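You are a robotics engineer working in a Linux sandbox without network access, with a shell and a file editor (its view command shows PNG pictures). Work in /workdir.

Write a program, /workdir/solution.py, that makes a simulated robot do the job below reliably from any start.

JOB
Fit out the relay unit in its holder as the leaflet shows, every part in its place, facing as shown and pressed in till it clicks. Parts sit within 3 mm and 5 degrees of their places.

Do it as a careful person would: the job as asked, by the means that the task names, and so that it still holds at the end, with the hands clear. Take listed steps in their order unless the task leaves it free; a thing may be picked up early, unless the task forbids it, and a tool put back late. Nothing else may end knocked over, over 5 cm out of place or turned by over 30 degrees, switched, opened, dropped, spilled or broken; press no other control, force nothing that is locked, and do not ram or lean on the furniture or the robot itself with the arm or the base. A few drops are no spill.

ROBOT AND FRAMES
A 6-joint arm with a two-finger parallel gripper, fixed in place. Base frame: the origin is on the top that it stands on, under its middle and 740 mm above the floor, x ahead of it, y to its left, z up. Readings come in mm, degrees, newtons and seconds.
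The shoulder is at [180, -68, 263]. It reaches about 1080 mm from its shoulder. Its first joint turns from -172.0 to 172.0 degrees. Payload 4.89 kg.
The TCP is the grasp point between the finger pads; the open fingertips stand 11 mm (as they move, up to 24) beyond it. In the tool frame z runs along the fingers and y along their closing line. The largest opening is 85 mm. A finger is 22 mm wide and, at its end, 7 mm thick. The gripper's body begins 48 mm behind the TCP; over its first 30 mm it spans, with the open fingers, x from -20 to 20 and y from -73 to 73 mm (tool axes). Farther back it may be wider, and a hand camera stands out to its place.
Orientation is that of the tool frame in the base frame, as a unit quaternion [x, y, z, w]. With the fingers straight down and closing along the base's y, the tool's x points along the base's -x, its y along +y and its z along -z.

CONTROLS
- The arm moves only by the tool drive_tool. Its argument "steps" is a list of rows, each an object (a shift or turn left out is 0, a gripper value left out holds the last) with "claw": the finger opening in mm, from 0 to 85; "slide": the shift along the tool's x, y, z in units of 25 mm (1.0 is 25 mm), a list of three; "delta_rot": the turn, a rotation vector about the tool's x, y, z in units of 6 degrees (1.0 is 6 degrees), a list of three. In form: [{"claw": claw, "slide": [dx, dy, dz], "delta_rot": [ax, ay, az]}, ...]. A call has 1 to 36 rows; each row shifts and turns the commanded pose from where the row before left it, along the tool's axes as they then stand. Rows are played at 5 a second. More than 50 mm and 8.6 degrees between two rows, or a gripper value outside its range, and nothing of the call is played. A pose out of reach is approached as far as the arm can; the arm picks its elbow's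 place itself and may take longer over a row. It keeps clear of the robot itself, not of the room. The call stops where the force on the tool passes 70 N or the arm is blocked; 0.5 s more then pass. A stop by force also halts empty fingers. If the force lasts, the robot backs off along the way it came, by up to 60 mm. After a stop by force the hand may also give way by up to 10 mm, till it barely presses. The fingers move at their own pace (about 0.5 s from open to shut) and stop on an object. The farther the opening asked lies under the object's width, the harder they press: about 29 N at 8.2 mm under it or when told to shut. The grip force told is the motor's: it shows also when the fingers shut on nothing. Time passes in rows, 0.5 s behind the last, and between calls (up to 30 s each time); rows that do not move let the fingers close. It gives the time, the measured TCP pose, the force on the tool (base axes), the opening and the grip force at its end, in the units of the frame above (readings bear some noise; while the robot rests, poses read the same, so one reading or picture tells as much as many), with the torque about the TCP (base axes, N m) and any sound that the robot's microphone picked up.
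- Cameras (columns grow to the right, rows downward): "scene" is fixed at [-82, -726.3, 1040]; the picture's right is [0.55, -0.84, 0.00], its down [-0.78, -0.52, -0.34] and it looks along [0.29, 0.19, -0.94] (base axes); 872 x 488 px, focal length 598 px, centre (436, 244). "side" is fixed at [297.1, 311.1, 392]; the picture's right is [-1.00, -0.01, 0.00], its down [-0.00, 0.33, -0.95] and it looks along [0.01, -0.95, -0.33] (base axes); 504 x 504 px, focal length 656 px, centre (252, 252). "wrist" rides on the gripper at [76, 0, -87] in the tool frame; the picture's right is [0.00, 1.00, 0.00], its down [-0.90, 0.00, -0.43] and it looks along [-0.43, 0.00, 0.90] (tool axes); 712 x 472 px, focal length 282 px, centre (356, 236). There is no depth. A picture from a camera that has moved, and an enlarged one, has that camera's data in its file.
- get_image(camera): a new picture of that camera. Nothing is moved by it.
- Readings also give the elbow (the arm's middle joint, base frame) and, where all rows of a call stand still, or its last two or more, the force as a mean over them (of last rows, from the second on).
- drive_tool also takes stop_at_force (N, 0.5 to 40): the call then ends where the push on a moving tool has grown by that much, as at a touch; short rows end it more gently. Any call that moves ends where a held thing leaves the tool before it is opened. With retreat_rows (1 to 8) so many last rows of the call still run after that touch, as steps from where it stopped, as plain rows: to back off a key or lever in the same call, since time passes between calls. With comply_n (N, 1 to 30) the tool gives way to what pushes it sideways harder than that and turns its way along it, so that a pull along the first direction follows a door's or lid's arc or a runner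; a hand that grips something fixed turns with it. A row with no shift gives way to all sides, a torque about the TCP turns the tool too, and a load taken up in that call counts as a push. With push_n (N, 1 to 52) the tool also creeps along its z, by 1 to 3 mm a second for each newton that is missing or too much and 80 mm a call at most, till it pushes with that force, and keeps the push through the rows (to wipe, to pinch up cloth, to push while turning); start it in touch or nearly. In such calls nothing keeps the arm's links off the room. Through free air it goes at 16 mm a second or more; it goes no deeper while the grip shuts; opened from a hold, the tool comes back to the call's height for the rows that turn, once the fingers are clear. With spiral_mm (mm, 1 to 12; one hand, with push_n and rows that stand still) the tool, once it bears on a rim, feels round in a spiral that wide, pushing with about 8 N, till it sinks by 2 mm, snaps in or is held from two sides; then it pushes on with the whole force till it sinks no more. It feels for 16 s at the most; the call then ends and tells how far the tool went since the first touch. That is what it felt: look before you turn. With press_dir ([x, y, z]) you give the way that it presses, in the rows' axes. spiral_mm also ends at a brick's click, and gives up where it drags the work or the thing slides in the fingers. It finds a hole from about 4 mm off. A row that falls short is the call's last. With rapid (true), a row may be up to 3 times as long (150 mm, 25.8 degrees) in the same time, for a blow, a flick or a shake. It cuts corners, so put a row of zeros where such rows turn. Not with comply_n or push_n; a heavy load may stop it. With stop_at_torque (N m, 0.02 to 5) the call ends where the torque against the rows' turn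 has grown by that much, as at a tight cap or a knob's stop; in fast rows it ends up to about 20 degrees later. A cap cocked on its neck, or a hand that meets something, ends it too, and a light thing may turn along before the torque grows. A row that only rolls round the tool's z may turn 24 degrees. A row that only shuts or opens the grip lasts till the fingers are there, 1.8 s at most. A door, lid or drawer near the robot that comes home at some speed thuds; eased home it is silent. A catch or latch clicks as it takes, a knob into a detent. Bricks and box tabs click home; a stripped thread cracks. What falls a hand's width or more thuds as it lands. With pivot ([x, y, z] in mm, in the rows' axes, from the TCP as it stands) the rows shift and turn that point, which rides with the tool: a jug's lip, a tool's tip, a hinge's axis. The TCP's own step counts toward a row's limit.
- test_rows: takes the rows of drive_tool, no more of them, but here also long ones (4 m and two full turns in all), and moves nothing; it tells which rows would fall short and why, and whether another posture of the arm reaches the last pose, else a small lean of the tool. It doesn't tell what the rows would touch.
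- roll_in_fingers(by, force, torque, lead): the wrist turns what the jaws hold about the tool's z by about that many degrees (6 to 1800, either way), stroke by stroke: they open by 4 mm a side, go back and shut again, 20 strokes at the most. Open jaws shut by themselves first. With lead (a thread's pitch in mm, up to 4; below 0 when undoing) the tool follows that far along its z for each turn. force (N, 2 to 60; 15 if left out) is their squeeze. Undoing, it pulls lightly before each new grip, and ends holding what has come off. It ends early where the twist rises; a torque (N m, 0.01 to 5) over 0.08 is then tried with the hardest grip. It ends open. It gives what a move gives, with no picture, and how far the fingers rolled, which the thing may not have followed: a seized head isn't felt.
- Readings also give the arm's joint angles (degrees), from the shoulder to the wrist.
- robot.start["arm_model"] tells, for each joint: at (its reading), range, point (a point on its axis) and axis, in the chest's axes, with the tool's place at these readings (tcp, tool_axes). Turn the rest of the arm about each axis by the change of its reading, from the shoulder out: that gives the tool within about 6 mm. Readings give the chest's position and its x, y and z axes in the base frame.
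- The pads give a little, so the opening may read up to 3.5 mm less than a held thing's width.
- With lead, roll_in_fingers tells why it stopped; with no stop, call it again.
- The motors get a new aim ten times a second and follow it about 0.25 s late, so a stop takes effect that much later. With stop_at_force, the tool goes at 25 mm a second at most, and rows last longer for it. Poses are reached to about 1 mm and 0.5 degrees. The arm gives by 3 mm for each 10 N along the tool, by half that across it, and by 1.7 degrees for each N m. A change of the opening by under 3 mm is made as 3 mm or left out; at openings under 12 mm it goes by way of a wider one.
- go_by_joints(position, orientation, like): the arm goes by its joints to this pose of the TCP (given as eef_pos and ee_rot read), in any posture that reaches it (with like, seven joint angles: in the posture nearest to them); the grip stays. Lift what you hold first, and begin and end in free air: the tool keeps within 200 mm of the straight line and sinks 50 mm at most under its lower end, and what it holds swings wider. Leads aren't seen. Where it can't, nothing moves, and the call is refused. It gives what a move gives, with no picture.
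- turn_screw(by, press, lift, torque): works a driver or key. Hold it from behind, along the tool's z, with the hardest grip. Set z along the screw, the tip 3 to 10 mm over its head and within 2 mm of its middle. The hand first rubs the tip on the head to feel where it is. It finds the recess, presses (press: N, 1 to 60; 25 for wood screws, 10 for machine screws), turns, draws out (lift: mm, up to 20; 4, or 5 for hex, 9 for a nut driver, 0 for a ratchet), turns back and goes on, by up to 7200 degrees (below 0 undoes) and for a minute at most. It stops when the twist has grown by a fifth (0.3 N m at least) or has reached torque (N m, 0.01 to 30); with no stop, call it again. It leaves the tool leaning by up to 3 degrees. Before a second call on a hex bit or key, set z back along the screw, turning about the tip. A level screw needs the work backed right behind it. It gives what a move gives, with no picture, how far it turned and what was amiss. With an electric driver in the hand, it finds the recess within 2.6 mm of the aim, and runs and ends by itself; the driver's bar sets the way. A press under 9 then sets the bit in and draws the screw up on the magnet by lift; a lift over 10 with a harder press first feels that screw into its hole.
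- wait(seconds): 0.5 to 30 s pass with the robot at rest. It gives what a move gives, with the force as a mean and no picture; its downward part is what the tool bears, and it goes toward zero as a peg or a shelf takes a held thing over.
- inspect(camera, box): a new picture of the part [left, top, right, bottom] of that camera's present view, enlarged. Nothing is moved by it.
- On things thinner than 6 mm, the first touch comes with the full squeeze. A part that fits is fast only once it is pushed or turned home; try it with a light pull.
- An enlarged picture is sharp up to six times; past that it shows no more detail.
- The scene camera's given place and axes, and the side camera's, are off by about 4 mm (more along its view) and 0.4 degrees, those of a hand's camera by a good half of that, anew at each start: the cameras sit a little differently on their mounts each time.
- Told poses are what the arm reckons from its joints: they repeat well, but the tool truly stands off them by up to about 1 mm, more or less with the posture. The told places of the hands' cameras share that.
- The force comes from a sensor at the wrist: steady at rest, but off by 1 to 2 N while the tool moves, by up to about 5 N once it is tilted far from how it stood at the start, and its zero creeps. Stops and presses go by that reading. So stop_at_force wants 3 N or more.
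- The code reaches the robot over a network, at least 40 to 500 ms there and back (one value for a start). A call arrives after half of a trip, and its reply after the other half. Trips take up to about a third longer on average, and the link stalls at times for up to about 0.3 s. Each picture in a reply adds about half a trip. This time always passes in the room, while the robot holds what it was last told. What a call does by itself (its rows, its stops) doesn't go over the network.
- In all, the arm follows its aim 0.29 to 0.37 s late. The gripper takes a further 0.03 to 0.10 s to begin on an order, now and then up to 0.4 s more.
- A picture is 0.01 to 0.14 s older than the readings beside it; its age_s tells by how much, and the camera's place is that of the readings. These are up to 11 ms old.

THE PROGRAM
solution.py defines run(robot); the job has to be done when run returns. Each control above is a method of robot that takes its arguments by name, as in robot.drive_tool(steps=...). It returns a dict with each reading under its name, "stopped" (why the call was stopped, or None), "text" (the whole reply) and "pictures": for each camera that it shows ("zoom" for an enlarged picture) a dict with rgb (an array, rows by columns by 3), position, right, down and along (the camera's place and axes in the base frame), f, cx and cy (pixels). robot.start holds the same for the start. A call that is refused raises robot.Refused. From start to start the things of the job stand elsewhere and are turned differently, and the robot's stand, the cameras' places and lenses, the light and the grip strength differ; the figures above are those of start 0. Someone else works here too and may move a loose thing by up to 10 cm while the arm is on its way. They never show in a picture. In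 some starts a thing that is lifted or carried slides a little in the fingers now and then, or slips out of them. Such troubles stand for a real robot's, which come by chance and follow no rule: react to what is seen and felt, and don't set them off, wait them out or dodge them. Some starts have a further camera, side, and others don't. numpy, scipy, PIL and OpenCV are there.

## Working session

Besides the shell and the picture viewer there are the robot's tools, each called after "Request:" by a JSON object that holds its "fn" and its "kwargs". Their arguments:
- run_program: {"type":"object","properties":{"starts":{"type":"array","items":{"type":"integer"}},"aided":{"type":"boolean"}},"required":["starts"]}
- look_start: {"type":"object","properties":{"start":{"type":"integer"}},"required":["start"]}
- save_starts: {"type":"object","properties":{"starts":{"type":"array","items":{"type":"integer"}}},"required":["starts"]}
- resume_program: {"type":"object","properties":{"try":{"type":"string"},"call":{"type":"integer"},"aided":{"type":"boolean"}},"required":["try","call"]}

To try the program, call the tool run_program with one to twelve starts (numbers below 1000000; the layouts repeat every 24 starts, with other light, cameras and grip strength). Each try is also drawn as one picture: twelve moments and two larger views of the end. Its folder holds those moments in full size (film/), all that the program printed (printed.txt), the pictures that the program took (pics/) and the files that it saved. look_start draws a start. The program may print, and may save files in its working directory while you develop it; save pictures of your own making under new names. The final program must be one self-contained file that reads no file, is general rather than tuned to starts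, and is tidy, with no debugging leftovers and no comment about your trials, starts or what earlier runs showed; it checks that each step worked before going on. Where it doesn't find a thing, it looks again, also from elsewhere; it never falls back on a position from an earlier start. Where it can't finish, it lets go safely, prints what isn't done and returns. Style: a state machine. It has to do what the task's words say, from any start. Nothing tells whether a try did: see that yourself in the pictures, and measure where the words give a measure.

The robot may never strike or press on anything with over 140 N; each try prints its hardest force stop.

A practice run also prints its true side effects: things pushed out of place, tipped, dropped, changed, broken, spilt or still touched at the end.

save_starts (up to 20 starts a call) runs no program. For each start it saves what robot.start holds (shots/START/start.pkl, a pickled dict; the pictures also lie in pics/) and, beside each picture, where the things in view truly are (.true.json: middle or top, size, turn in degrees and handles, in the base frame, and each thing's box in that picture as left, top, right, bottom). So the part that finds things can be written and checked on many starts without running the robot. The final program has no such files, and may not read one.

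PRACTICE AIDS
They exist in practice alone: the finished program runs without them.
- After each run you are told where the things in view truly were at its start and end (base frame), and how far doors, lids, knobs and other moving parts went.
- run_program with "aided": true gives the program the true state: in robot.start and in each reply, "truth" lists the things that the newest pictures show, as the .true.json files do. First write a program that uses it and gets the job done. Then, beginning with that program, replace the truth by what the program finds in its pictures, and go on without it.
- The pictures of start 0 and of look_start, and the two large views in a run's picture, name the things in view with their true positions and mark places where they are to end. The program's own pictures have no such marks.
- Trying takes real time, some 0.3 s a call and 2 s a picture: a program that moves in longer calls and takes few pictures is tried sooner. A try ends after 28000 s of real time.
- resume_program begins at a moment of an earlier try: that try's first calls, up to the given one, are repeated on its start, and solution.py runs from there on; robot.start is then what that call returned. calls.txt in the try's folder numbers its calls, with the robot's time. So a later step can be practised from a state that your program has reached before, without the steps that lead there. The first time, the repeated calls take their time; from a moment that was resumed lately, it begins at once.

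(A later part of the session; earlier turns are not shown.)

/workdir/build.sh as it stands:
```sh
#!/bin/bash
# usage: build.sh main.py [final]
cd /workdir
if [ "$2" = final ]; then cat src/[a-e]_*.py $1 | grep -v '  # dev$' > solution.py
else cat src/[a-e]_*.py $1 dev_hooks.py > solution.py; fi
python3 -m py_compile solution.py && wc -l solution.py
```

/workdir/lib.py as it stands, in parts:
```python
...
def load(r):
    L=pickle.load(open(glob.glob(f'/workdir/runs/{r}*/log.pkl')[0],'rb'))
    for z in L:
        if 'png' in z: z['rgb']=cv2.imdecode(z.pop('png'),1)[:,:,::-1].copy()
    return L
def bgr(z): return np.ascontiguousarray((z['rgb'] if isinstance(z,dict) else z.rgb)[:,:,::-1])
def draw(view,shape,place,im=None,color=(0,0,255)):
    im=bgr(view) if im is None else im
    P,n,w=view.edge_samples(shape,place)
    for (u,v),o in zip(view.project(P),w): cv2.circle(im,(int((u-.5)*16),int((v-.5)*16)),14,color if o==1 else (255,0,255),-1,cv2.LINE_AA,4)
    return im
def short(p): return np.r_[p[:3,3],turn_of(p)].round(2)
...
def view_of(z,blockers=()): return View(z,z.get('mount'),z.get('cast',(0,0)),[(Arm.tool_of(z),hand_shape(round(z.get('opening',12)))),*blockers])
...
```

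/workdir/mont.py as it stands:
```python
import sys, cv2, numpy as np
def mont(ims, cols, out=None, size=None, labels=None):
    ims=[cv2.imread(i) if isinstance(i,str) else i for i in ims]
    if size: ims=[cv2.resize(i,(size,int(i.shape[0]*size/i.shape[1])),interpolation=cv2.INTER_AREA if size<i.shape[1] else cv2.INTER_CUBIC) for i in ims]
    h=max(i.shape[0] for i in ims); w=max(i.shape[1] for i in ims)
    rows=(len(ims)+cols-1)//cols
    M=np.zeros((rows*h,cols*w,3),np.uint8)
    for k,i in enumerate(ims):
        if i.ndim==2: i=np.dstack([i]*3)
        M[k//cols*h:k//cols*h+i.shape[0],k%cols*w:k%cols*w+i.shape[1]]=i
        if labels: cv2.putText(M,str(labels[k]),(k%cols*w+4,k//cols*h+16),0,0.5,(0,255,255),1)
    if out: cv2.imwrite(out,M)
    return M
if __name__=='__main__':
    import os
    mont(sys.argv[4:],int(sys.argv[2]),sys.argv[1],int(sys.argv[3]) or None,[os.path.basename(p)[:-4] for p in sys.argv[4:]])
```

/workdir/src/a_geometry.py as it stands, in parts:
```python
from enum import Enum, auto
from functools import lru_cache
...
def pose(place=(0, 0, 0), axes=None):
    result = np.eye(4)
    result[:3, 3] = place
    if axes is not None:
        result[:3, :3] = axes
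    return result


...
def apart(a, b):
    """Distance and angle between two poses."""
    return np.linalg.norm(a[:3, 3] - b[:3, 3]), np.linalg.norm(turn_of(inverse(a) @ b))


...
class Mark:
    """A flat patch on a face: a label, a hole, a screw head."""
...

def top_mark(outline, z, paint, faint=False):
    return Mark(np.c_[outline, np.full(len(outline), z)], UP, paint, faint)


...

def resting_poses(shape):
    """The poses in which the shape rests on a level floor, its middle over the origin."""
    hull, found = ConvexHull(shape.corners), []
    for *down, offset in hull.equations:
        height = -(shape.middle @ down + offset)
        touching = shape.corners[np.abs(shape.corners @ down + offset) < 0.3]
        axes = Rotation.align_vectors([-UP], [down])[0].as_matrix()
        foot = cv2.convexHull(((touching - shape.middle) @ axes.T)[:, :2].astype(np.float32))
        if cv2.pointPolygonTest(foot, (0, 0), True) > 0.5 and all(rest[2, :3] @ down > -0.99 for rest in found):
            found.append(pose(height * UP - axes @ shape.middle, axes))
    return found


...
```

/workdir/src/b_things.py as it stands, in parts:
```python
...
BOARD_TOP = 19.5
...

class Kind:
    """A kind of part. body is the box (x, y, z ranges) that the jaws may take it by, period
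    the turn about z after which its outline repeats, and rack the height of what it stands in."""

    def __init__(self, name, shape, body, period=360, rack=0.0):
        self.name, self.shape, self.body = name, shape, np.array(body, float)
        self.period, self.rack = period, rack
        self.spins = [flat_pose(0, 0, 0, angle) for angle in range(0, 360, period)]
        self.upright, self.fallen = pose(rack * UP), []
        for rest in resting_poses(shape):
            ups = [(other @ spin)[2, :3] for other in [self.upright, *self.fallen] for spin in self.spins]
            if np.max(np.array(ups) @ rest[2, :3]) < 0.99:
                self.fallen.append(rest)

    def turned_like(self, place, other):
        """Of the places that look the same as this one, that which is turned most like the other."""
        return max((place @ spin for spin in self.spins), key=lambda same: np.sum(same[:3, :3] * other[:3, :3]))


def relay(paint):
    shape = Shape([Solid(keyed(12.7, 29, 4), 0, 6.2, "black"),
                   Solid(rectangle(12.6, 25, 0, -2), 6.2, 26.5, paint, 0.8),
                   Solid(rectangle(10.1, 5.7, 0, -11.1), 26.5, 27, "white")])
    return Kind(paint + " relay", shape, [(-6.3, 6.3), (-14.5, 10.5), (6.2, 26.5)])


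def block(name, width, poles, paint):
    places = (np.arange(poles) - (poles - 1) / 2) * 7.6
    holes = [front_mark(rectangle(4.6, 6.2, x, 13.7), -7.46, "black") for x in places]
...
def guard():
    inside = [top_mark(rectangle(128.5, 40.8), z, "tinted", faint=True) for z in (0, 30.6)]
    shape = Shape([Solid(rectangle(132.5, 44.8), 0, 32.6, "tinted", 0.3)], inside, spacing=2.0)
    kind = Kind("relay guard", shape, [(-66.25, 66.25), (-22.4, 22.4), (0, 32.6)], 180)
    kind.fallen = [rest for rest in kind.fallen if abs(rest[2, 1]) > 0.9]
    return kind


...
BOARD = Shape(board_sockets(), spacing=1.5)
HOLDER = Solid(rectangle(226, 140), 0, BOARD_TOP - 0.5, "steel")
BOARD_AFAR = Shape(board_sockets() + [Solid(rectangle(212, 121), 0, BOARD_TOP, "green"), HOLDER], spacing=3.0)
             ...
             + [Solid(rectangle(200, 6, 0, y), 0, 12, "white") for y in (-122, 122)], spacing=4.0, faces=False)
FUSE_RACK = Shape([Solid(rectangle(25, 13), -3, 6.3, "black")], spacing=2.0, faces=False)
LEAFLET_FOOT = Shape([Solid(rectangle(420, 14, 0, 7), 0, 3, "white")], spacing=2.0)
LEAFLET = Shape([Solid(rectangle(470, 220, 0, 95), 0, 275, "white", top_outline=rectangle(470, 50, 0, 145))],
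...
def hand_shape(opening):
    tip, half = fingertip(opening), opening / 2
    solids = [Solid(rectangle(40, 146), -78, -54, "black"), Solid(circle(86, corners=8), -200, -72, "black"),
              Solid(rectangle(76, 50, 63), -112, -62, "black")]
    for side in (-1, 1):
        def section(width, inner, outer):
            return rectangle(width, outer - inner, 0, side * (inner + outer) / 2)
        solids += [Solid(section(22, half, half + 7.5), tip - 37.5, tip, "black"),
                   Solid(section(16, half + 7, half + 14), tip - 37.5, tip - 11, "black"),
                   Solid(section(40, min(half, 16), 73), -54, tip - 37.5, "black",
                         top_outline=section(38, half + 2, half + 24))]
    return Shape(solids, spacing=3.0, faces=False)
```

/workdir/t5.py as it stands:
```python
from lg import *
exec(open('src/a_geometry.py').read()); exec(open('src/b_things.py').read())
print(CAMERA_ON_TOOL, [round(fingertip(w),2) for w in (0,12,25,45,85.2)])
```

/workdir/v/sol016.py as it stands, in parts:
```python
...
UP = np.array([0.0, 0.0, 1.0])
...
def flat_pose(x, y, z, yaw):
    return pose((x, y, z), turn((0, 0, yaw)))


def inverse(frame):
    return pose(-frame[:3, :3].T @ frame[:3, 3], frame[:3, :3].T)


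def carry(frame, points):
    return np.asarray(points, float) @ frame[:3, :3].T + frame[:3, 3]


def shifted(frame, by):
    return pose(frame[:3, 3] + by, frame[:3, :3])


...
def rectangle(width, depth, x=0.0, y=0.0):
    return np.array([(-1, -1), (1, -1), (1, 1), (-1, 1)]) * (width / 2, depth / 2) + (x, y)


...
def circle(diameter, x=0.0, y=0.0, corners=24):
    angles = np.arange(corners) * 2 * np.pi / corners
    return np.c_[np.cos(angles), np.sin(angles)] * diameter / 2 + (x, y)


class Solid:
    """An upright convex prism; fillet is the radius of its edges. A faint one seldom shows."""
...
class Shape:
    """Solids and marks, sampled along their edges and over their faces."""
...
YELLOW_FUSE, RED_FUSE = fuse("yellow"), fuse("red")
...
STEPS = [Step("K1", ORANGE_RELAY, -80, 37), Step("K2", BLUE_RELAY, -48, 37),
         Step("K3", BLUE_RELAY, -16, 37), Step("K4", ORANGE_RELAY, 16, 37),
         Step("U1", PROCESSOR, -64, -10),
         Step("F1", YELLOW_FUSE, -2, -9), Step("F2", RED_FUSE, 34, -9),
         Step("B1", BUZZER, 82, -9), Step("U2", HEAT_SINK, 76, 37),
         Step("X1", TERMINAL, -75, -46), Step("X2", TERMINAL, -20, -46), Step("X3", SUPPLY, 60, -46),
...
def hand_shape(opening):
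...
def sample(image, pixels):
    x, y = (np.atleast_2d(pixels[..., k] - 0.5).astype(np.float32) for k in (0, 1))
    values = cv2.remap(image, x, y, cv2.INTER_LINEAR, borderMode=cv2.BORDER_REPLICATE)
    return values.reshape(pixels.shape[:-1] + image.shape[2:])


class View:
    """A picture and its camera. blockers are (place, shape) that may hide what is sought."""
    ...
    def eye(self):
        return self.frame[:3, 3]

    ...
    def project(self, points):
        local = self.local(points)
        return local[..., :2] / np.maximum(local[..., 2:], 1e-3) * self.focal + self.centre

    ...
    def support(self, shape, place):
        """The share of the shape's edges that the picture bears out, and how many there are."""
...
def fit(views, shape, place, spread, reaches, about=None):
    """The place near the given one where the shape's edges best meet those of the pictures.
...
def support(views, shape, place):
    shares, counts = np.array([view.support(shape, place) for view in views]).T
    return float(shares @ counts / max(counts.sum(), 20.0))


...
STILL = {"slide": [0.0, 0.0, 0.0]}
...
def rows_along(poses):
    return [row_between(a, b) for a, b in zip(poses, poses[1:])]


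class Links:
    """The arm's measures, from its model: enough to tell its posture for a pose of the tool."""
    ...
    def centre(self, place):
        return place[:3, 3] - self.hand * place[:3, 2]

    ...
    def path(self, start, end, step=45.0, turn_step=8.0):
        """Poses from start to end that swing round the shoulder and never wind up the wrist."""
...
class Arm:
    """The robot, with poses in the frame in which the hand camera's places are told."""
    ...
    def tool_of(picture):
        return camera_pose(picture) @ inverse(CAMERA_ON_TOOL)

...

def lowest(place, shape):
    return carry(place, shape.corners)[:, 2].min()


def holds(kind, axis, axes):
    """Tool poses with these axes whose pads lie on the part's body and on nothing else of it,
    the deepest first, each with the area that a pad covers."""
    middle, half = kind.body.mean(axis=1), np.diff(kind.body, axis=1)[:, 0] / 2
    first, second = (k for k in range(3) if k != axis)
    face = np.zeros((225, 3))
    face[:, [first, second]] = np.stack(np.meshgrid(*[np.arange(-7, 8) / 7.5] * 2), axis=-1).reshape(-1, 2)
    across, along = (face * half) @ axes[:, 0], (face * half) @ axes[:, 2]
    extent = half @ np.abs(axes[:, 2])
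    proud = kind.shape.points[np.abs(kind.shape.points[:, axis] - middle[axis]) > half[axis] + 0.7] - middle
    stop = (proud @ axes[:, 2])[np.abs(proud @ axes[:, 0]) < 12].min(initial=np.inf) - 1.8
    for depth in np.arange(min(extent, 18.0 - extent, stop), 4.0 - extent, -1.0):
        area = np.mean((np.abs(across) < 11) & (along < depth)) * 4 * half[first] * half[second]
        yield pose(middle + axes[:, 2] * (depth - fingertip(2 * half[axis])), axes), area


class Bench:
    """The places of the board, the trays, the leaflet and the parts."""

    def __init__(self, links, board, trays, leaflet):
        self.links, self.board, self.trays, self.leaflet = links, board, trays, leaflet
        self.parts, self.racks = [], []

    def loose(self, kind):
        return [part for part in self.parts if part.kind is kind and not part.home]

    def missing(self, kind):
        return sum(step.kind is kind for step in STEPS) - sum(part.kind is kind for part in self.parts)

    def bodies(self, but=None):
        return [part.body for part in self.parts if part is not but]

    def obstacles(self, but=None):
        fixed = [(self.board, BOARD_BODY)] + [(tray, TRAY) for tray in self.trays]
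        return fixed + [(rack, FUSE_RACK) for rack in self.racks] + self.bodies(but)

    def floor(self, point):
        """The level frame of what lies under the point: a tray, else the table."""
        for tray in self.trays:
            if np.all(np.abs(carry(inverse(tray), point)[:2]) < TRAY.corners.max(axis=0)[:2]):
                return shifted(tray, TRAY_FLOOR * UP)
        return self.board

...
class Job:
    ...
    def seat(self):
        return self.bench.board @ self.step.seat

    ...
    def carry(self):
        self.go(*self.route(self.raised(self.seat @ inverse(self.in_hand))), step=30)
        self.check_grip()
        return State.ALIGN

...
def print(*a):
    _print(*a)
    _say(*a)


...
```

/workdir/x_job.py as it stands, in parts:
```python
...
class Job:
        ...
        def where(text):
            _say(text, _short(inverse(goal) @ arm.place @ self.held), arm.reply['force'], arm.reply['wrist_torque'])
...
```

Request:
{"fn": "resume_program", "kwargs": {"try": "016_start21", "call": 132, "aided": true}}

```text
start 21: the program ran to its end; ended at 276 s after 25 calls; force stops 0; side effects: unit fuse is still touched; picture: runs/017_start21/film.png
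truly, at the start (base frame, mm): power relay middle [167.0, -288.0, 18.0], turned -96.0 degrees; power relay middle [186.0, -200.0, 18.0], turned -112.0 degrees; power relay middle [236.0, -302.0, 18.0], turned -88.0 degrees; power relay middle [255.0, -214.0, 18.0], turned -107.0 degrees; blade fuse middle [208.0, -785.0, 17.0], turned -112.0 degrees; blade fuse middle [189.0, -831.0, 17.0], turned -112.0 degrees; terminal block middle [269.0, -789.0, 16.0], turned -104.0 degrees; terminal block middle [235.0, -872.0, 16.0], turned -118.0 degrees; supply block middle [320.0, -810.0, 16.0], turned -120.0 degrees; processor module middle [287.0, -888.0, 13.0], turned -107.0 degrees; heat sink middle [368.0, -829.0, 17.0], turned -100.0 degrees; buzzer middle [335.0, -908.0, 14.0], turned -112.0 degrees; relay guard middle [321.0, -275.0, 21.0], turned -100.0 degrees; leaflet middle [561.0, -496.0, 133.0], turned -83.0 degrees
truly, at the end (base frame, mm): power relay middle [310.0, -470.0, 34.0], turned -91.0 degrees; power relay middle [310.0, -534.0, 34.0], turned -91.0 degrees; power relay middle [310.0, -502.0, 34.0], turned -90.0 degrees; power relay middle [310.0, -566.0, 34.0], turned -89.0 degrees; blade fuse middle [208.0, -785.0, 17.0], turned -112.0 degrees; blade fuse middle [189.0, -831.0, 71.0], turned -113.0 degrees; terminal block middle [269.0, -789.0, 16.0], turned -104.0 degrees; terminal block middle [235.0, -872.0, 16.0], turned -118.0 degrees; supply block middle [320.0, -810.0, 16.0], turned -120.0 degrees; processor module middle [263.0, -486.0, 29.0], turned -90.0 degrees; heat sink middle [368.0, -829.0, 17.0], turned -100.0 degrees; buzzer middle [335.0, -908.0, 14.0], turned -112.0 degrees; relay guard middle [321.0, -275.0, 21.0], turned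 -100.0 degrees; fuse stand middle [198.0, -808.0, 9.0], turned -112.0 degrees; small parts tray middle [272.0, -839.0, 6.0], turned -112.0 degrees; relay unit middle [274.0, -550.0, 18.0], turned -90.0 degrees
['arm_model', 'chest axes', 'chest position', 'ee_rot', 'eef_pos', 'elbow', 'force', 'gripper_force', 'joint angles', "joints allow a turn about the tool's z of", 'mean force', 'opening', 'pictures', 'stopped', 't', 'text', 'truth', 'wrist_torque']
0 [189.3, -830.9, 42.7] [0.2, -0.2, 0.7] 5.2 25.3 None None
1 [189.3, -830.9, 45.9] [-0.6, -0.6, 0.0] 5.2 25.7 None None
2 [189.3, -831.0, 47.9] [-0.2, -0.7, 0.1] 5.2 26.0 None None
3 [189.2, -830.8, 51.1] [0.8, -0.6, -0.3] 5.2 25.6 None None
4 [188.9, -831.0, 53.1] [0.5, -0.3, -0.3] 5.2 25.8 None None
5 [188.9, -830.7, 55.6] [0.9, -0.6, -0.4] 5.2 25.7 None None
6 [188.9, -830.6, 62.6] [0.6, 0.0, 0.4] 5.2 25.6 None None
7 [189.0, -830.7, 70.4] [0.3, -0.8, 0.2] 5.2 26.3 None None
8 [189.2, -830.9, 78.1] [0.8, -0.7, 0.1] 5.2 25.5 None None
9 [189.3, -831.3, 85.7] [0.4, -0.3, -0.6] 5.2 25.9 None None
10 [189.0, -830.8, 92.8] [0.1, -1.1, 0.0] 5.2 25.3 None None
11 [189.2, -830.8, 100.6] [0.4, -0.5, -0.3] 5.2 25.6 None None
```

```bash
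cd /workdir && cat > x_lift.py <<'E'


def run(robot):
    def go(rows):
        r = robot.drive_tool(steps=rows)
        print(r["t"], r["eef_pos"], r["force"], r["opening"], r["gripper_force"], r["stopped"], r.get("heard"))
        robot.inspect(camera="wrist", box=[296, 240, 416, 320])
        print([(t["centre"], t["tilt"]) for t in robot.truth if t["name"] == "blade fuse"])
        return r["opening"] > 2
    if go([{"slide": [0, 0, -1.06]}] * 2 + [STILL]):
        for k in range(6):
            if not go([{"slide": [1.1 if k < 3 else -1.1, 0, 0]}] * 2 + [STILL]):
                break
E
./build.sh x_lift.py
```

```text
1154 solution.py
```

Request:
{"fn": "resume_program", "kwargs": {"try": "016_start21", "call": 132, "aided": true}}

```text
start 21: the program ran to its end; ended at 266 s after 14 calls; force stops 0; side effects: unit fuse is still touched; picture: runs/018_start21/film.png
truly, at the start (base frame, mm): power relay middle [167.0, -288.0, 18.0], turned -96.0 degrees; power relay middle [186.0, -200.0, 18.0], turned -112.0 degrees; power relay middle [236.0, -302.0, 18.0], turned -88.0 degrees; power relay middle [255.0, -214.0, 18.0], turned -107.0 degrees; blade fuse middle [208.0, -785.0, 17.0], turned -112.0 degrees; blade fuse middle [189.0, -831.0, 17.0], turned -112.0 degrees; terminal block middle [269.0, -789.0, 16.0], turned -104.0 degrees; terminal block middle [235.0, -872.0, 16.0], turned -118.0 degrees; supply block middle [320.0, -810.0, 16.0], turned -120.0 degrees; processor module middle [287.0, -888.0, 13.0], turned -107.0 degrees; heat sink middle [368.0, -829.0, 17.0], turned -100.0 degrees; buzzer middle [335.0, -908.0, 14.0], turned -112.0 degrees; relay guard middle [321.0, -275.0, 21.0], turned -100.0 degrees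; leaflet middle [561.0, -496.0, 133.0], turned -83.0 degrees
truly, at the end (base frame, mm): power relay middle [310.0, -470.0, 34.0], turned -91.0 degrees; power relay middle [310.0, -534.0, 34.0], turned -91.0 degrees; power relay middle [310.0, -502.0, 34.0], turned -90.0 degrees; power relay middle [310.0, -566.0, 34.0], turned -89.0 degrees; blade fuse middle [208.0, -785.0, 17.0], turned -112.0 degrees; blade fuse middle [189.0, -831.0, 69.0], turned -113.0 degrees; terminal block middle [269.0, -789.0, 16.0], turned -104.0 degrees; terminal block middle [235.0, -872.0, 16.0], turned -118.0 degrees; supply block middle [320.0, -810.0, 16.0], turned -120.0 degrees; processor module middle [263.0, -486.0, 29.0], turned -90.0 degrees; heat sink middle [368.0, -829.0, 17.0], turned -100.0 degrees; buzzer middle [335.0, -908.0, 14.0], turned -112.0 degrees; relay guard middle [321.0, -275.0, 21.0], turned -100.0 degrees; fuse stand middle [198.0, -808.0, 9.0], turned -112.0 degrees; small parts tray middle [272.0, -839.0, 6.0], turned -112.0 degrees; relay unit middle [274.0, -550.0, 18.0], turned -90.0 degrees
249.7 [189.0, -830.7, 93.5] [0.5, -0.2, 0.4] 5.2 25.5 None None
[([208.0, -785.0, 17.0], 0), ([189.0, -831.0, 69.0], 0)]
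252.3 [210.3, -780.6, 93.3] [-0.2, -0.4, 0.0] 5.2 25.3 None None
[([208.0, -785.0, 17.0], 0), ([210.0, -781.0, 69.0], 0)]
254.6 [230.9, -729.3, 93.2] [0.3, -1.1, 0.4] 5.2 25.5 None None
[([208.0, -785.0, 17.0], 0), ([231.0, -730.0, 69.0], 0)]
257.1 [252.6, -678.6, 93.4] [0.2, -1.0, -0.1] 5.2 25.8 None None
[([208.0, -785.0, 17.0], 0), ([252.0, -679.0, 69.0], 0)]
259.6 [230.5, -729.3, 92.6] [0.4, -0.2, 0.6] 5.2 25.9 None None
[([208.0, -785.0, 17.0], 0), ([230.0, -730.0, 69.0], 0)]
262.2 [210.1, -779.9, 93.6] [0.6, -0.2, 0.4] 5.2 25.5 None None
[([208.0, -785.0, 17.0], 0), ([210.0, -780.0, 69.0], 0)]
264.7 [189.3, -830.4, 93.5] [0.4, 0.3, 0.0] 5.2 26.3 None None
[([208.0, -785.0, 17.0], 0), ([189.0, -831.0, 69.0], 0)]
```

```bash
cd /workdir && python3 - <<'E'
from lib import *
import pickle
L=load('016_start21')
z=[z for z in L if z['call']==131][0]
T=Arm.tool_of(z); st=pickle.load(open('shots/21/start.pkl','rb')); links=Links(st)
ih=inverse(T)@z['place']; seat=z['board']@STEPS[5].seat
def raised(t): return shifted(t,UP*max(0,60-min(lowest(t,hand_shape(5)),lowest(t@ih,YELLOW_FUSE.shape))))
rows=[];cur=T
for s in (raised(T),raised(seat@inverse(ih))):
    rows+=rows_along(links.path(cur,s,30))+[STILL]; cur=s
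print(len(rows)); [print(np.round(r['slide'],2),np.round(r.get('delta_rot',0),2)) for r in rows[:6]]
open('x_lift.py','w').write('''

def run(robot):
    r = robot.drive_tool(steps=%r)
    print(r["t"], r["eef_pos"], r["force"], r["opening"], r["gripper_force"], r["stopped"], r.get("heard"))
'''%rows)
E
./build.sh x_lift.py
```

```text
15
[-0.    0.   -1.06] [0. 0. 0.]
[-0.    0.   -1.06] [0. 0. 0.]
[0. 0. 0.] 0
[ 1.11  0.02 -0.  ] [-0.    0.   -0.34]
[ 1.1   0.03 -0.  ] [-0.    0.   -0.34]
[ 1.09  0.03 -0.  ] [-0.    0.   -0.34]
1146 solution.py
```

Request:
{"fn": "resume_program", "kwargs": {"try": "016_start21", "call": 132, "aided": true}}

```text
start 21: the program ran to its end; ended at 252 s after 1 calls; force stops 0; side effects: unit fuse is still touched; picture: runs/019_start21/film.png
truly, at the start (base frame, mm): power relay middle [167.0, -288.0, 18.0], turned -96.0 degrees; power relay middle [186.0, -200.0, 18.0], turned -112.0 degrees; power relay middle [236.0, -302.0, 18.0], turned -88.0 degrees; power relay middle [255.0, -214.0, 18.0], turned -107.0 degrees; blade fuse middle [208.0, -785.0, 17.0], turned -112.0 degrees; blade fuse middle [189.0, -831.0, 17.0], turned -112.0 degrees; terminal block middle [269.0, -789.0, 16.0], turned -104.0 degrees; terminal block middle [235.0, -872.0, 16.0], turned -118.0 degrees; supply block middle [320.0, -810.0, 16.0], turned -120.0 degrees; processor module middle [287.0, -888.0, 13.0], turned -107.0 degrees; heat sink middle [368.0, -829.0, 17.0], turned -100.0 degrees; buzzer middle [335.0, -908.0, 14.0], turned -112.0 degrees; relay guard middle [321.0, -275.0, 21.0], turned -100.0 degrees; leaflet middle [561.0, -496.0, 133.0], turned -83.0 degrees
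truly, at the end (base frame, mm): power relay middle [310.0, -470.0, 34.0], turned -91.0 degrees; power relay middle [310.0, -534.0, 34.0], turned -91.0 degrees; power relay middle [310.0, -502.0, 34.0], turned -90.0 degrees; power relay middle [310.0, -566.0, 34.0], turned -89.0 degrees; blade fuse middle [208.0, -785.0, 17.0], turned -112.0 degrees; blade fuse middle [264.0, -549.0, 69.0], turned -90.0 degrees; terminal block middle [269.0, -789.0, 16.0], turned -104.0 degrees; terminal block middle [235.0, -872.0, 16.0], turned -118.0 degrees; supply block middle [320.0, -810.0, 16.0], turned -120.0 degrees; processor module middle [263.0, -486.0, 29.0], turned -90.0 degrees; heat sink middle [368.0, -829.0, 17.0], turned -100.0 degrees; buzzer middle [335.0, -908.0, 14.0], turned -112.0 degrees; relay guard middle [321.0, -275.0, 21.0], turned -100.0 degrees; relay unit middle [274.0, -550.0, 18.0], turned -90.0 degrees; fuse stand middle [198.0, -808.0, 9.0], turned -112.0 degrees; leaflet middle [561.0, -496.0, 133.0], turned -83.0 degrees
252.1 [263.7, -548.5, 93.7] [0.2, -0.6, 0.2] 5.2 25.8 None None
```

```bash
cd /workdir && python3 - <<'E'
from lib import *
ims=[];lab=[]
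for r in ('016_start7','016_start14','016_start18','016_start19','015_start3','015_start12'):
    L=load(r); z=[z for z in L if z.get('tag')=='over'][0]; b=[z for z in L if z.get('step')][-1]['board']
    v=View(z); im=bgr(v)
    for pts,c in ((np.c_[rectangle(160,150,0,-155),np.zeros(4)],(0,0,255)),(np.c_[circle(20,0,-170),np.zeros(24)],(0,255,255))):
        cv2.polylines(im,[v.project(carry(b,pts)).astype(np.int32)],True,c,1)
    ims.append(im);lab.append(r)
mont(ims,2,'v/a.png',712,lab)
E
```

```text
(no output)
```

View /workdir/v/a.png

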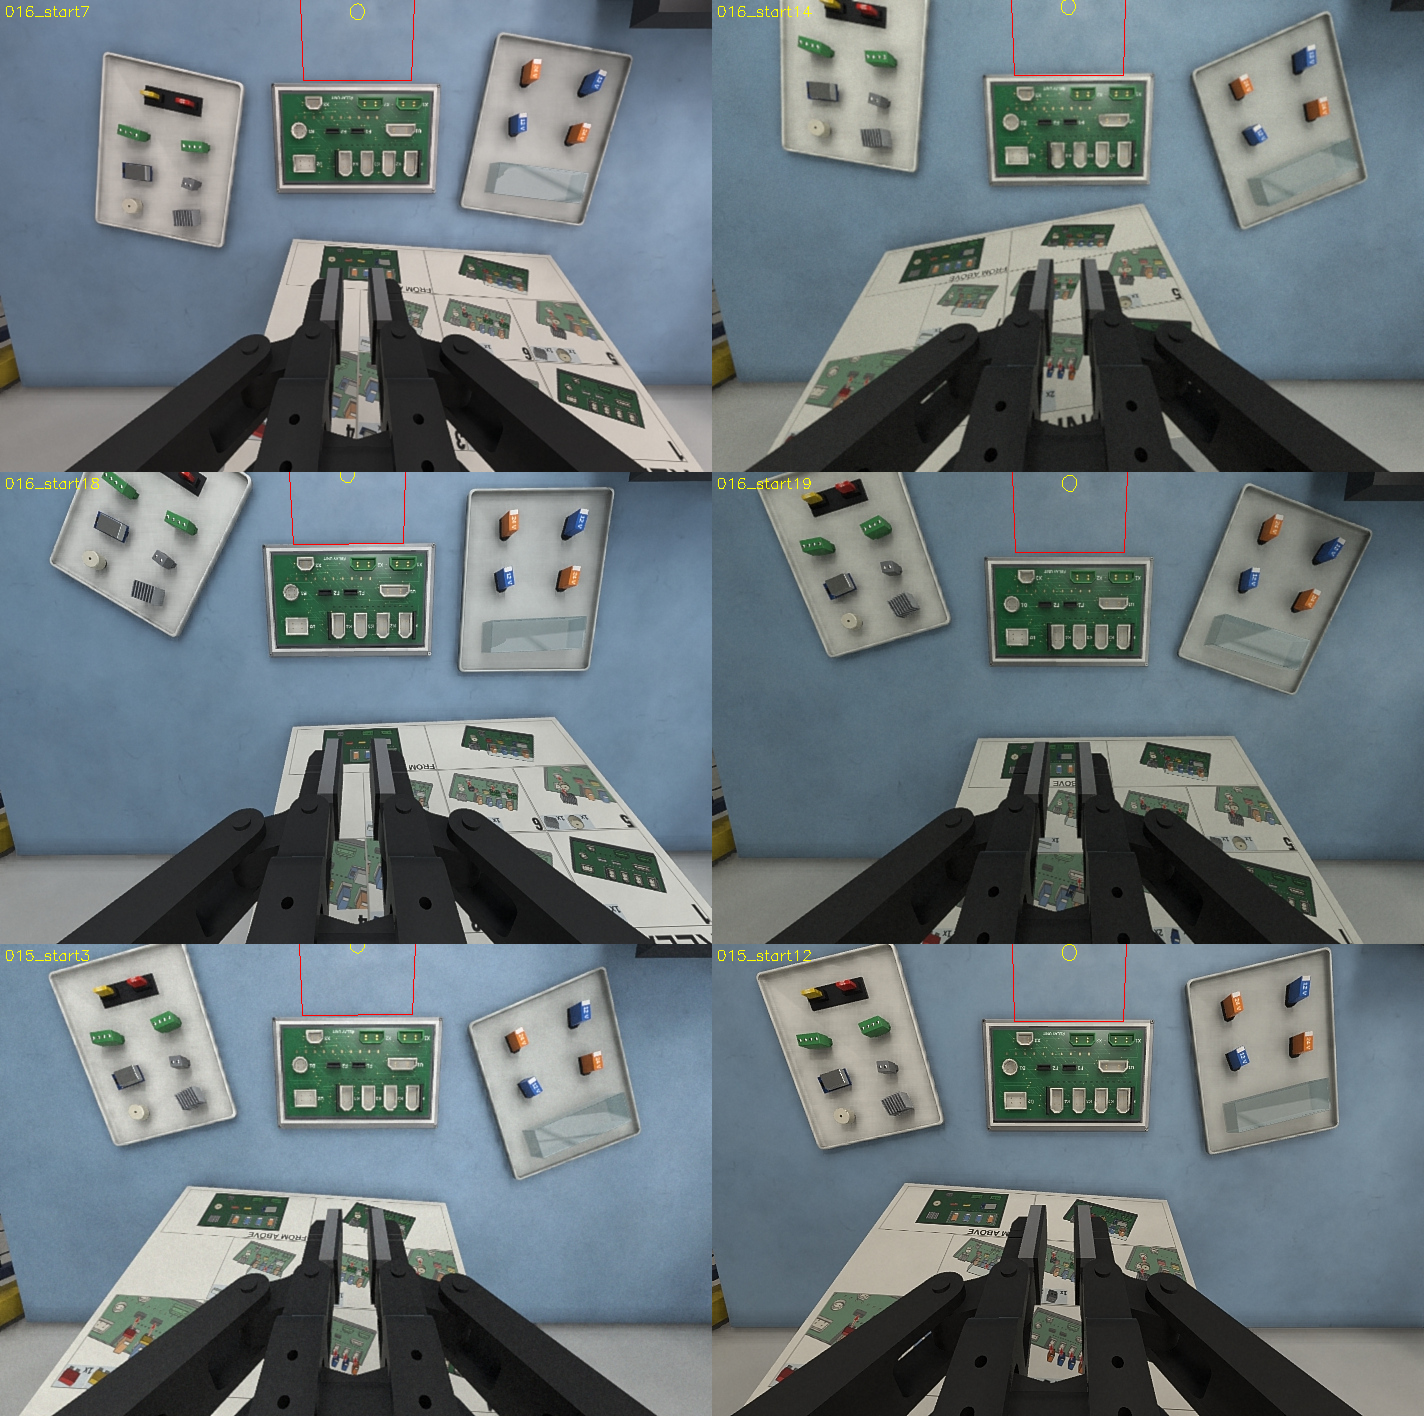

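```bash
cd /workdir && cat > t19.py <<'E'
from lib import *
from scipy.optimize import minimize
def stand(p):
    L,W,h,l,w,H=p
    return Shape([Solid(rectangle(L,W),0,h,'black',0.5)]+[Solid(rectangle(l,w,x),h,H,'black') for x in (-25,25)],spacing=1.0,faces=False)
ims=[]
for r,idx,c,yaw in (('015_start5',(35,36,37,38),(194,-829),-114),('016_start21',(35,36,37,38),(197,-808),-112)):
    L=load(r); 
    vs=[view_of(L[i]) for i in idx]
    for v,i in zip(vs[:2],idx): v.blockers.append((L[i]['place'],YELLOW_FUSE.shape))
    p=np.array([80,28,4,24,11,9.3]); place=flat_pose(*c,4,yaw)
    for it in range(4):
        place=fit(vs,stand(p),place,(2,2,.1,.1,.1,2),(2,1,.6))
        for k in range(6):
            ds=np.arange(-3,3.1,.5) if it<2 else np.arange(-.6,.61,.2)
            sc=[support(vs,stand(p+d*np.eye(6)[k]),place) for d in ds]
            p[k]+=ds[np.argmax(sc)]
    print(p,short(place),support(vs,stand(p),place))
    for v in (vs[0],vs[3]): ims.append(draw(v,stand(p),place))
mont(ims,2,'v/a.png',712,['']*4)
E
python3 t19.py
```

```text
[84.2 27.7  3.3 25.3 12.  10.1] [ 193.25 -829.07    3.61    0.19    0.26 -113.33] 0.8747568076902367
[83.3 27.7  3.7 25.2 12.  10.3] [ 197.89 -808.94    3.6     0.09    0.04 -112.41] 0.8885184725138244
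```

View /workdir/v/a.png

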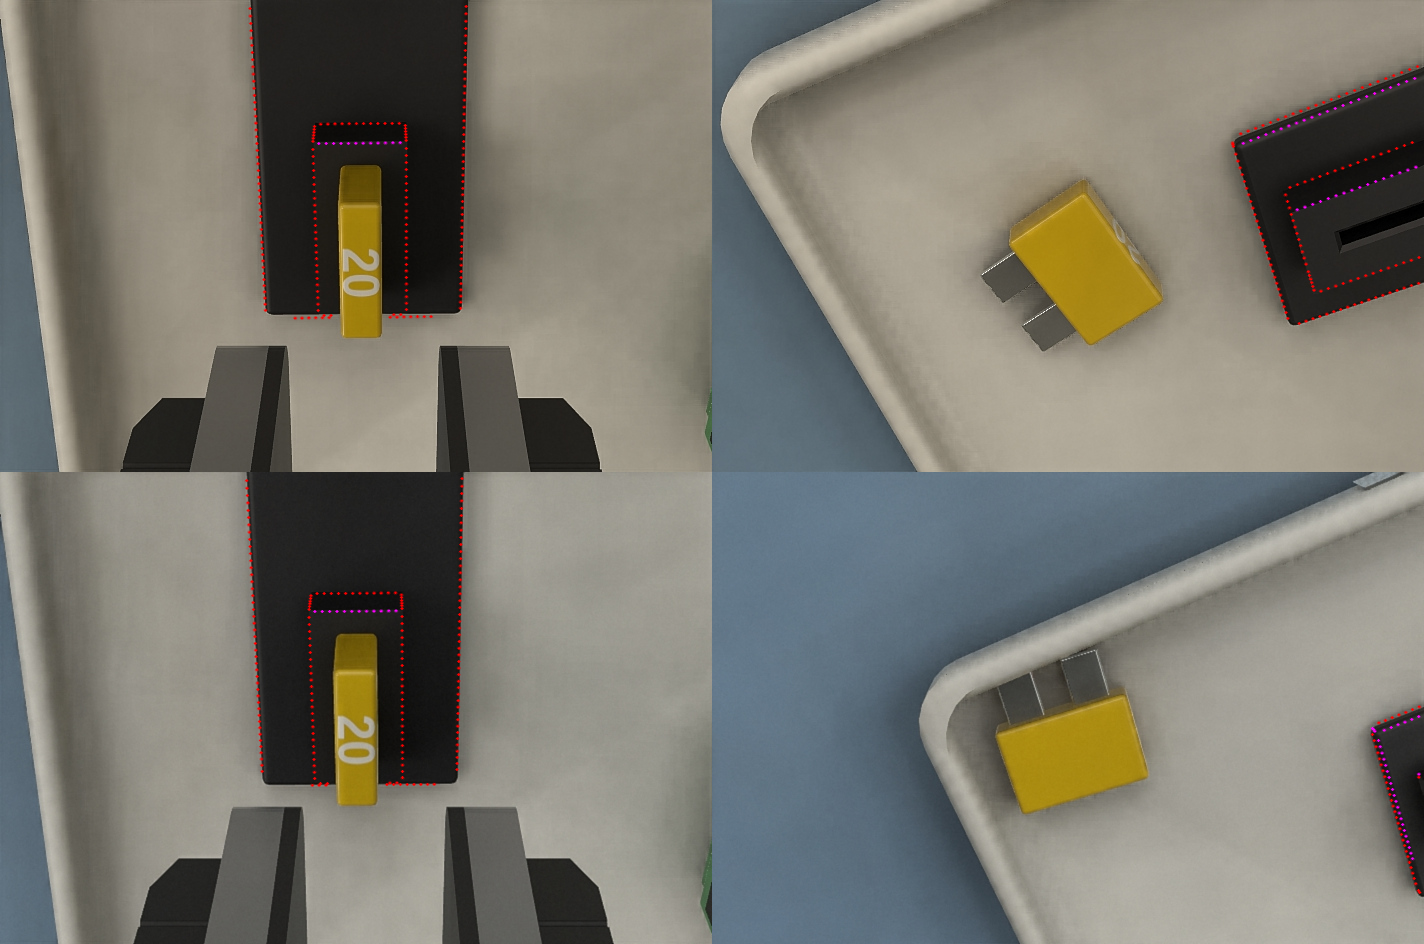

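```bash
cd /workdir && cat > t20.py <<'E'
from lib import *
K={s.name:s.kind for s in STEPS}
ims=[];data=[]
for r in ('016_start7','016_start14','016_start18','016_start19','015_start3','015_start12','016_start10','016_start22'):
    L=load(r)
    for i,z in enumerate(L):
        if z.get('step') in('F1','F2') and z.get('place') is not None:
            v=view_of(z); sh=K[z['step']].shape
            p=Arm.tool_of(z)@z['in_hand'] if z.get('in_hand') is not None else z['place']
            p=fit([v],sh,p,(1,1,.5,.3,.3,2),(1,.7,.5))
            x,y=np.meshgrid(np.arange(-70,71)/10,-np.arange(-27,28)/10)
            P=carry(p,np.dstack([x,y,np.full(x.shape,19.)]))
            im=sample(v.rgb,v.project(P)); ims.append(im[:,:,::-1]); data.append((z,p))
import pickle; pickle.dump(data,open('v/fuses.pkl','wb'))
n=10; ims=ims[:len(ims)//n*n]
cv2.imwrite('v/a.png',np.vstack([np.hstack(ims[k:k+n]) for k in range(0,len(ims),n)]))
E
python3 t20.py
```

```text
(no output)
```

View /workdir/v/a.png

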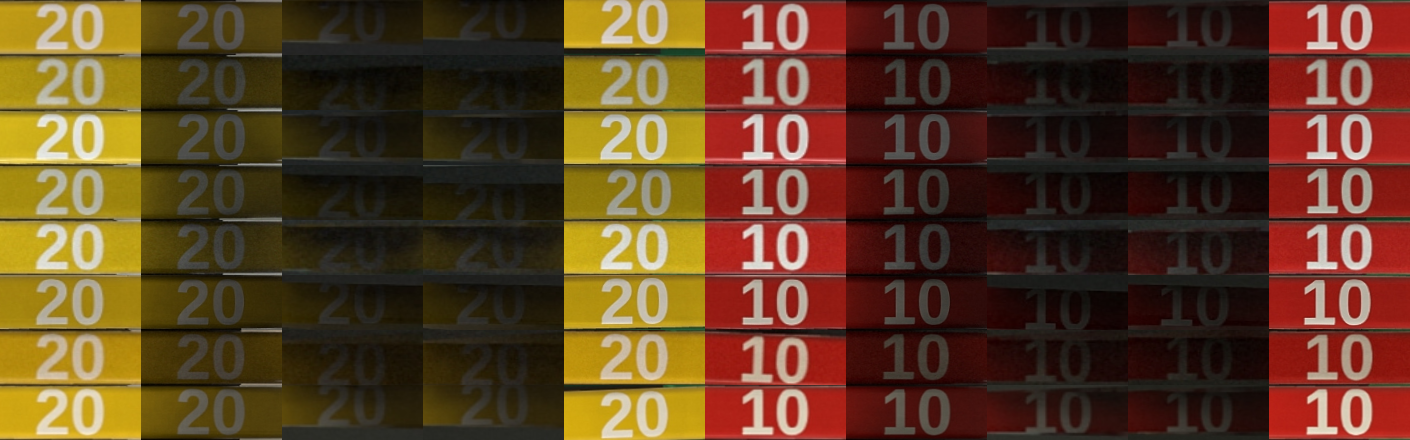

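```bash
cd /workdir && mkdir -p old && cp -r src main.py old/ && python3 - <<'E'
def sub(p,old,new,count=1):
    s=open(p).read(); assert old in s,(p,old); open(p,'w').write(s.replace(old,new,count))
# geometry
p='src/a_geometry.py'
sub(p,'''def resting_poses(shape):''','''def resting_poses(shape):''')
s=open(p).read()
s+='''

def lowest(place, shape):
    return carry(place, shape.corners)[:, 2].min()


class Relief:
    """A map of how high things stand over the table round a centre, a cell to the millimetre."""

    HALF = 800

    def __init__(self, centre, bodies):
        self.corner = np.rint(centre[:2]) - self.HALF
        self.heights = np.zeros((2 * self.HALF, 2 * self.HALF), np.float32)
        for place, shape in bodies:
            for solid in shape.solids:
                self.add(place, solid)

    def add(self, place, solid):
        columns, rows = self.cells(carry(place, solid.corners))
        window = np.s_[columns.min():columns.max() + 1, rows.min():rows.max() + 1]
        feet = np.moveaxis(np.mgrid[window], 0, -1) + self.corner - place[:2, 3]
        normals = solid.normals @ place[:3, :3].T
        rising = normals[:, 2] >= 0
        levels = (solid.offsets - feet @ normals[:, :2].T) / np.where(rising, 1, -1) / (np.abs(normals[:, 2]) + 1e-6)
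        top, bottom = levels[..., rising].min(axis=-1), levels[..., ~rising].max(axis=-1)
        self.heights[window] = np.maximum(self.heights[window], np.where(top >= bottom, top + place[2, 3], 0))

    def cells(self, points):
        cells = np.clip(np.rint(points[..., :2] - self.corner), 0, 2 * self.HALF - 1).astype(int)
        return cells[..., 0], cells[..., 1]

    def at(self, points):
        return self.heights[self.cells(points)]

    def widened(self, margin):
        """The same map, with everything wider by the margin all round."""
        result = copy(self)
        result.heights = cv2.dilate(self.heights, cv2.getStructuringElement(cv2.MORPH_ELLIPSE, (2 * margin + 1,) * 2))
        return result
'''
s=s.replace("from enum import Enum, auto","from copy import copy\nfrom enum import Enum, auto")
open(p,'w').write(s)

p='src/b_things.py'
s=open(p).read()
old=s[s.index("class Kind:"):s.index("def relay(paint)")]
new='''class Kind:
    """A kind of part. body is the box (x, y, z ranges) that the jaws may take it by, period
    the turn about z after which its outline repeats, and rack the height of what it stands in.
    rests are the ways it can lie on a floor, and looks those that its outline tells apart."""

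    def __init__(self, name, shape, body, period=360, rack=0.0):
        self.name, self.shape, self.rack = name, shape, rack
        body, foot = np.array(body, float), shape.corners[shape.corners[:, 2] == 0]
        column = np.c_[np.maximum(foot.min(axis=0), body[:, 0]), np.minimum(foot.max(axis=0), body[:, 1])]
        column[2] = 0, body[2, 1]
        self.boxes = body, body, column
        self.spins = [flat_pose(0, 0, 0, angle) for angle in range(0, 360, period)]
        self.upright, self.rests = pose(rack * UP), resting_poses(shape)
        self.looks = [self.upright]
        for rest in self.rests:
            if max((look @ spin)[2, :3] @ rest[2, :3] for look in self.looks for spin in self.spins) < 0.99:
                self.looks.append(rest)

    def turned_like(self, place, other):
        """Of the places that look the same as this one, that which is turned most like the other."""
        return max((place @ spin for spin in self.spins), key=lambda same: np.sum(same[:3, :3] * other[:3, :3]))

    def levelled(self, place):
        """Of the places that look the same as this one, that whose x is most nearly level."""
        return min((place @ spin for spin in self.spins), key=lambda same: abs(same[2, 0]))


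'''
s=s.replace(old,new)
s=s.replace('''    kind = Kind("relay guard", shape, [(-66.25, 66.25), (-22.4, 22.4), (0, 32.6)], 180)
    kind.fallen = [rest for rest in kind.fallen if abs(rest[2, 1]) > 0.9]
    return kind
''','''    return Kind("relay guard", shape, [(-66.25, 66.25), (-22.4, 22.4), (0, 32.6)], 180)
''')
s=s.replace('''FUSE_RACK = Shape([Solid(rectangle(25, 13), -3, 6.3, "black")], spacing=2.0, faces=False)
''','''FUSE_STAND = Shape([Solid(rectangle(83.5, 27.7), 0, 3.2, "black", 0.5)]
                   + [Solid(rectangle(25.2, 12, x), 3.2, 9.6, "black") for x in (-25, 25)], spacing=1.5)
''')
s=s.replace("    return Shape(solids, spacing=3.0, faces=False)","    return Shape(solids, spacing=3.0)")
open(p,'w').write(s)
E
python3 - <<'E'
from lib import *
for k in dict.fromkeys(s.kind for s in STEPS):
    print(k.name,len(k.rests),len(k.looks),[ (r[2,:3].round(2).tolist(), round(carry(r,k.shape.middle)[2],1)) for r in k.rests][:9], k.boxes[2].tolist())
t=time.time(); h=hand_shape(20); print(time.time()-t,len(h.points),len(h.spots))
E
```

```text
orange relay 6 6 [([1.0, 0.0, 0.0], np.float64(6.4)), ([0.0, 1.0, 0.0], np.float64(14.5)), ([-1.0, 0.0, 0.0], np.float64(6.4)), ([0.0, 0.0, 1.0], np.float64(13.5)), ([-0.0, -0.03, -1.0], np.float64(13.3)), ([-0.0, -0.98, -0.19], np.float64(12.8))] [[-6.3, 6.3], [-14.5, 10.5], [0.0, 26.5]]
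blue relay 6 6 [([1.0, 0.0, 0.0], np.float64(6.4)), ([0.0, 1.0, 0.0], np.float64(14.5)), ([-1.0, 0.0, 0.0], np.float64(6.4)), ([0.0, 0.0, 1.0], np.float64(13.5)), ([-0.0, -0.03, -1.0], np.float64(13.3)), ([-0.0, -0.98, -0.19], np.float64(12.8))] [[-6.3, 6.3], [-14.5, 10.5], [0.0, 26.5]]
processor module 7 7 [([0.0, 0.7, 0.71], np.float64(9.6)), ([0.0, 0.99, -0.16], np.float64(11.8)), ([-0.0, 0.0, -1.0], np.float64(8.6)), ([0.97, 0.0, -0.23], np.float64(21.3)), ([-0.0, -0.99, -0.16], np.float64(11.8)), ([-0.0, -0.7, 0.71], np.float64(9.6)), ([0.0, 0.0, 1.0], np.float64(8.6))] [[-18.0, 11.05], [-5.0, 5.0], [0.0, 17.1]]
yellow fuse 5 4 [([0.0, 1.0, 0.0], np.float64(2.7)), ([-1.0, 0.0, 0.0], np.float64(9.5)), ([-0.0, 0.0, -1.0], np.float64(9.5)), ([1.0, 0.0, 0.0], np.float64(9.5)), ([-0.0, -1.0, 0.0], np.float64(2.7))] [[-7.199999999999999, 7.199999999999999], [-0.4, 0.4], [0.0, 19.0]]
red fuse 5 4 [([0.0, 1.0, 0.0], np.float64(2.7)), ([-1.0, 0.0, 0.0], np.float64(9.5)), ([-0.0, 0.0, -1.0], np.float64(9.5)), ([1.0, 0.0, 0.0], np.float64(9.5)), ([-0.0, -1.0, 0.0], np.float64(2.7))] [[-7.199999999999999, 7.199999999999999], [-0.4, 0.4], [0.0, 19.0]]
buzzer 38 4 [([-0.83, 0.22, 0.51], np.float64(11.4)), ([-0.61, 0.61, 0.51], np.float64(11.4)), ([-0.22, 0.83, 0.51], np.float64(11.4)), ([0.22, 0.83, 0.51], np.float64(11.4)), ([0.61, 0.61, 0.51], np.float64(11.4)), ([0.83, 0.22, 0.51], np.float64(11.4)), ([0.83, -0.22, 0.51], np.float64(11.4)), ([0.61, -0.61, 0.51], np.float64(11.4)), ([0.22, -0.83, 0.51], np.float64(11.4))] [[-7.9, 7.9], [-7.9, 7.9], [0.0, 17.75]]
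heat sink 6 4 [([-1.0, 0.0, 0.0], np.float64(15.0)), ([1.0, 0.0, 0.0], np.float64(15.0)), ([-0.0, 0.0, -1.0], np.float64(13.1)), ([0.0, 1.0, 0.0], np.float64(12.0)), ([-0.0, -1.0, 0.0], np.float64(12.0)), ([0.0, 0.0, 1.0], np.float64(13.1))] [[-13.0, 13.0], [-9.0, 9.0], [0.0, 26.2]]
terminal block 6 6 [([-0.0, -1.0, 0.0], np.float64(7.4)), ([-0.0, 0.0, -1.0], np.float64(11.8)), ([-1.0, -0.02, -0.0], np.float64(15.5)), ([0.0, 1.0, 0.0], np.float64(7.4)), ([1.0, 0.0, -0.01], np.float64(15.5)), ([0.0, 0.0, 1.0], np.float64(11.8))] [[-15.4, 15.4], [-5.4, 5.4], [0.0, 23.6]]
supply block 6 6 [([-1.0, 0.0, 0.0], np.float64(8.5)), ([0.0, 1.0, 0.0], np.float64(7.4)), ([-0.0, -1.0, 0.0], np.float64(7.4)), ([-0.0, 0.0, -1.0], np.float64(11.8)), ([1.0, 0.0, -0.01], np.float64(8.5)), ([0.0, 0.0, 1.0], np.float64(11.8))] [[-8.4, 8.4], [-5.4, 5.4], [0.0, 23.6]]
relay guard 6 4 [([0.0, 0.0, 1.0], np.float64(16.3)), ([0.0, 1.0, 0.0], np.float64(22.4)), ([1.0, 0.0, 0.0], np.float64(66.2)), ([-1.0, 0.0, 0.0], np.float64(66.2)), ([-0.0, -1.0, 0.0], np.float64(22.4)), ([-0.0, 0.0, -1.0], np.float64(16.3))] [[-66.25, 66.25], [-22.4, 22.4], [0.0, 32.6]]
0.06329703330993652 1624 1454
```

```bash
cd /workdir && python3 - <<'E'
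def sub(p,old,new,count=1):
    s=open(p).read(); assert old in s,(p,old); open(p,'w').write(s.replace(old,new,count))
p='src/b_things.py'
sub(p,'''        self.upright, self.rests = pose(rack * UP), resting_poses(shape)
        self.looks = [self.upright]
        for rest in self.rests:
            if max((look @ spin)[2, :3] @ rest[2, :3] for look in self.looks for spin in self.spins) < 0.99:
                self.looks.append(rest)
''','''        self.upright, self.rests = pose(rack * UP), []
        for rest in map(self.levelled, resting_poses(shape)):
            if all(rest[2, :3] @ other[2, :3] < 0.99 for other in self.rests):
                self.rests.append(rest)
''')
sub(p,"key=lambda same: abs(same[2, 0]))","key=lambda same: round(abs(same[2, 0]), 2))")
sub(p,'''    rests are the ways it can lie on a floor, and looks those that its outline tells apart."""''','''    rests are the ways in which it can lie on a floor."""''')
sub(p,'''    inside = [top_mark(rectangle(128.5, 40.8), z, "tinted", faint=True) for z in (0, 30.6)]
''','''    inside = [Mark(np.c_[rectangle(128.5, 40.8), np.full(4, 16.3 + side * z)], side * UP, "tinted", faint=True)
              for side, z in product((1, -1), (-16.3, 14.3))]
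''')
sub(p,'''def top_mark(outline, z, paint, faint=False):
    return Mark(np.c_[outline, np.full(len(outline), z)], UP, paint, faint)''','''x''') if 0 else None
sub('src/a_geometry.py','''def top_mark(outline, z, paint, faint=False):
    return Mark(np.c_[outline, np.full(len(outline), z)], UP, paint, faint)''','''def top_mark(outline, z, paint):
    return Mark(np.c_[outline, np.full(len(outline), z)], UP, paint)''')
sub(p,'HOLDER = Solid(rectangle(226, 140), 0, BOARD_TOP - 0.5, "steel")','HOLDER = Solid(rectangle(226, 140), 0, BOARD_TOP - 0.5, "steel")')
E
python3 - <<'E'
from lib import *
L=load('016_start19')
zs=[z for z in L if z.get('step')=='K1'][:5]; b=[z for z in L if z.get('step')][-1]['board']
z2=[z for z in L if z.get('step')=='X1'][-1]
ims=[]
for z in (zs[0],zs[4],zs[2],z2):
    v=View(z,z2['mount']); ims.append(draw(v,BOARD_AFAR,b))
mont(ims,2,'v/a.png',712,['']*4)
E
```

```text
(no output)
```

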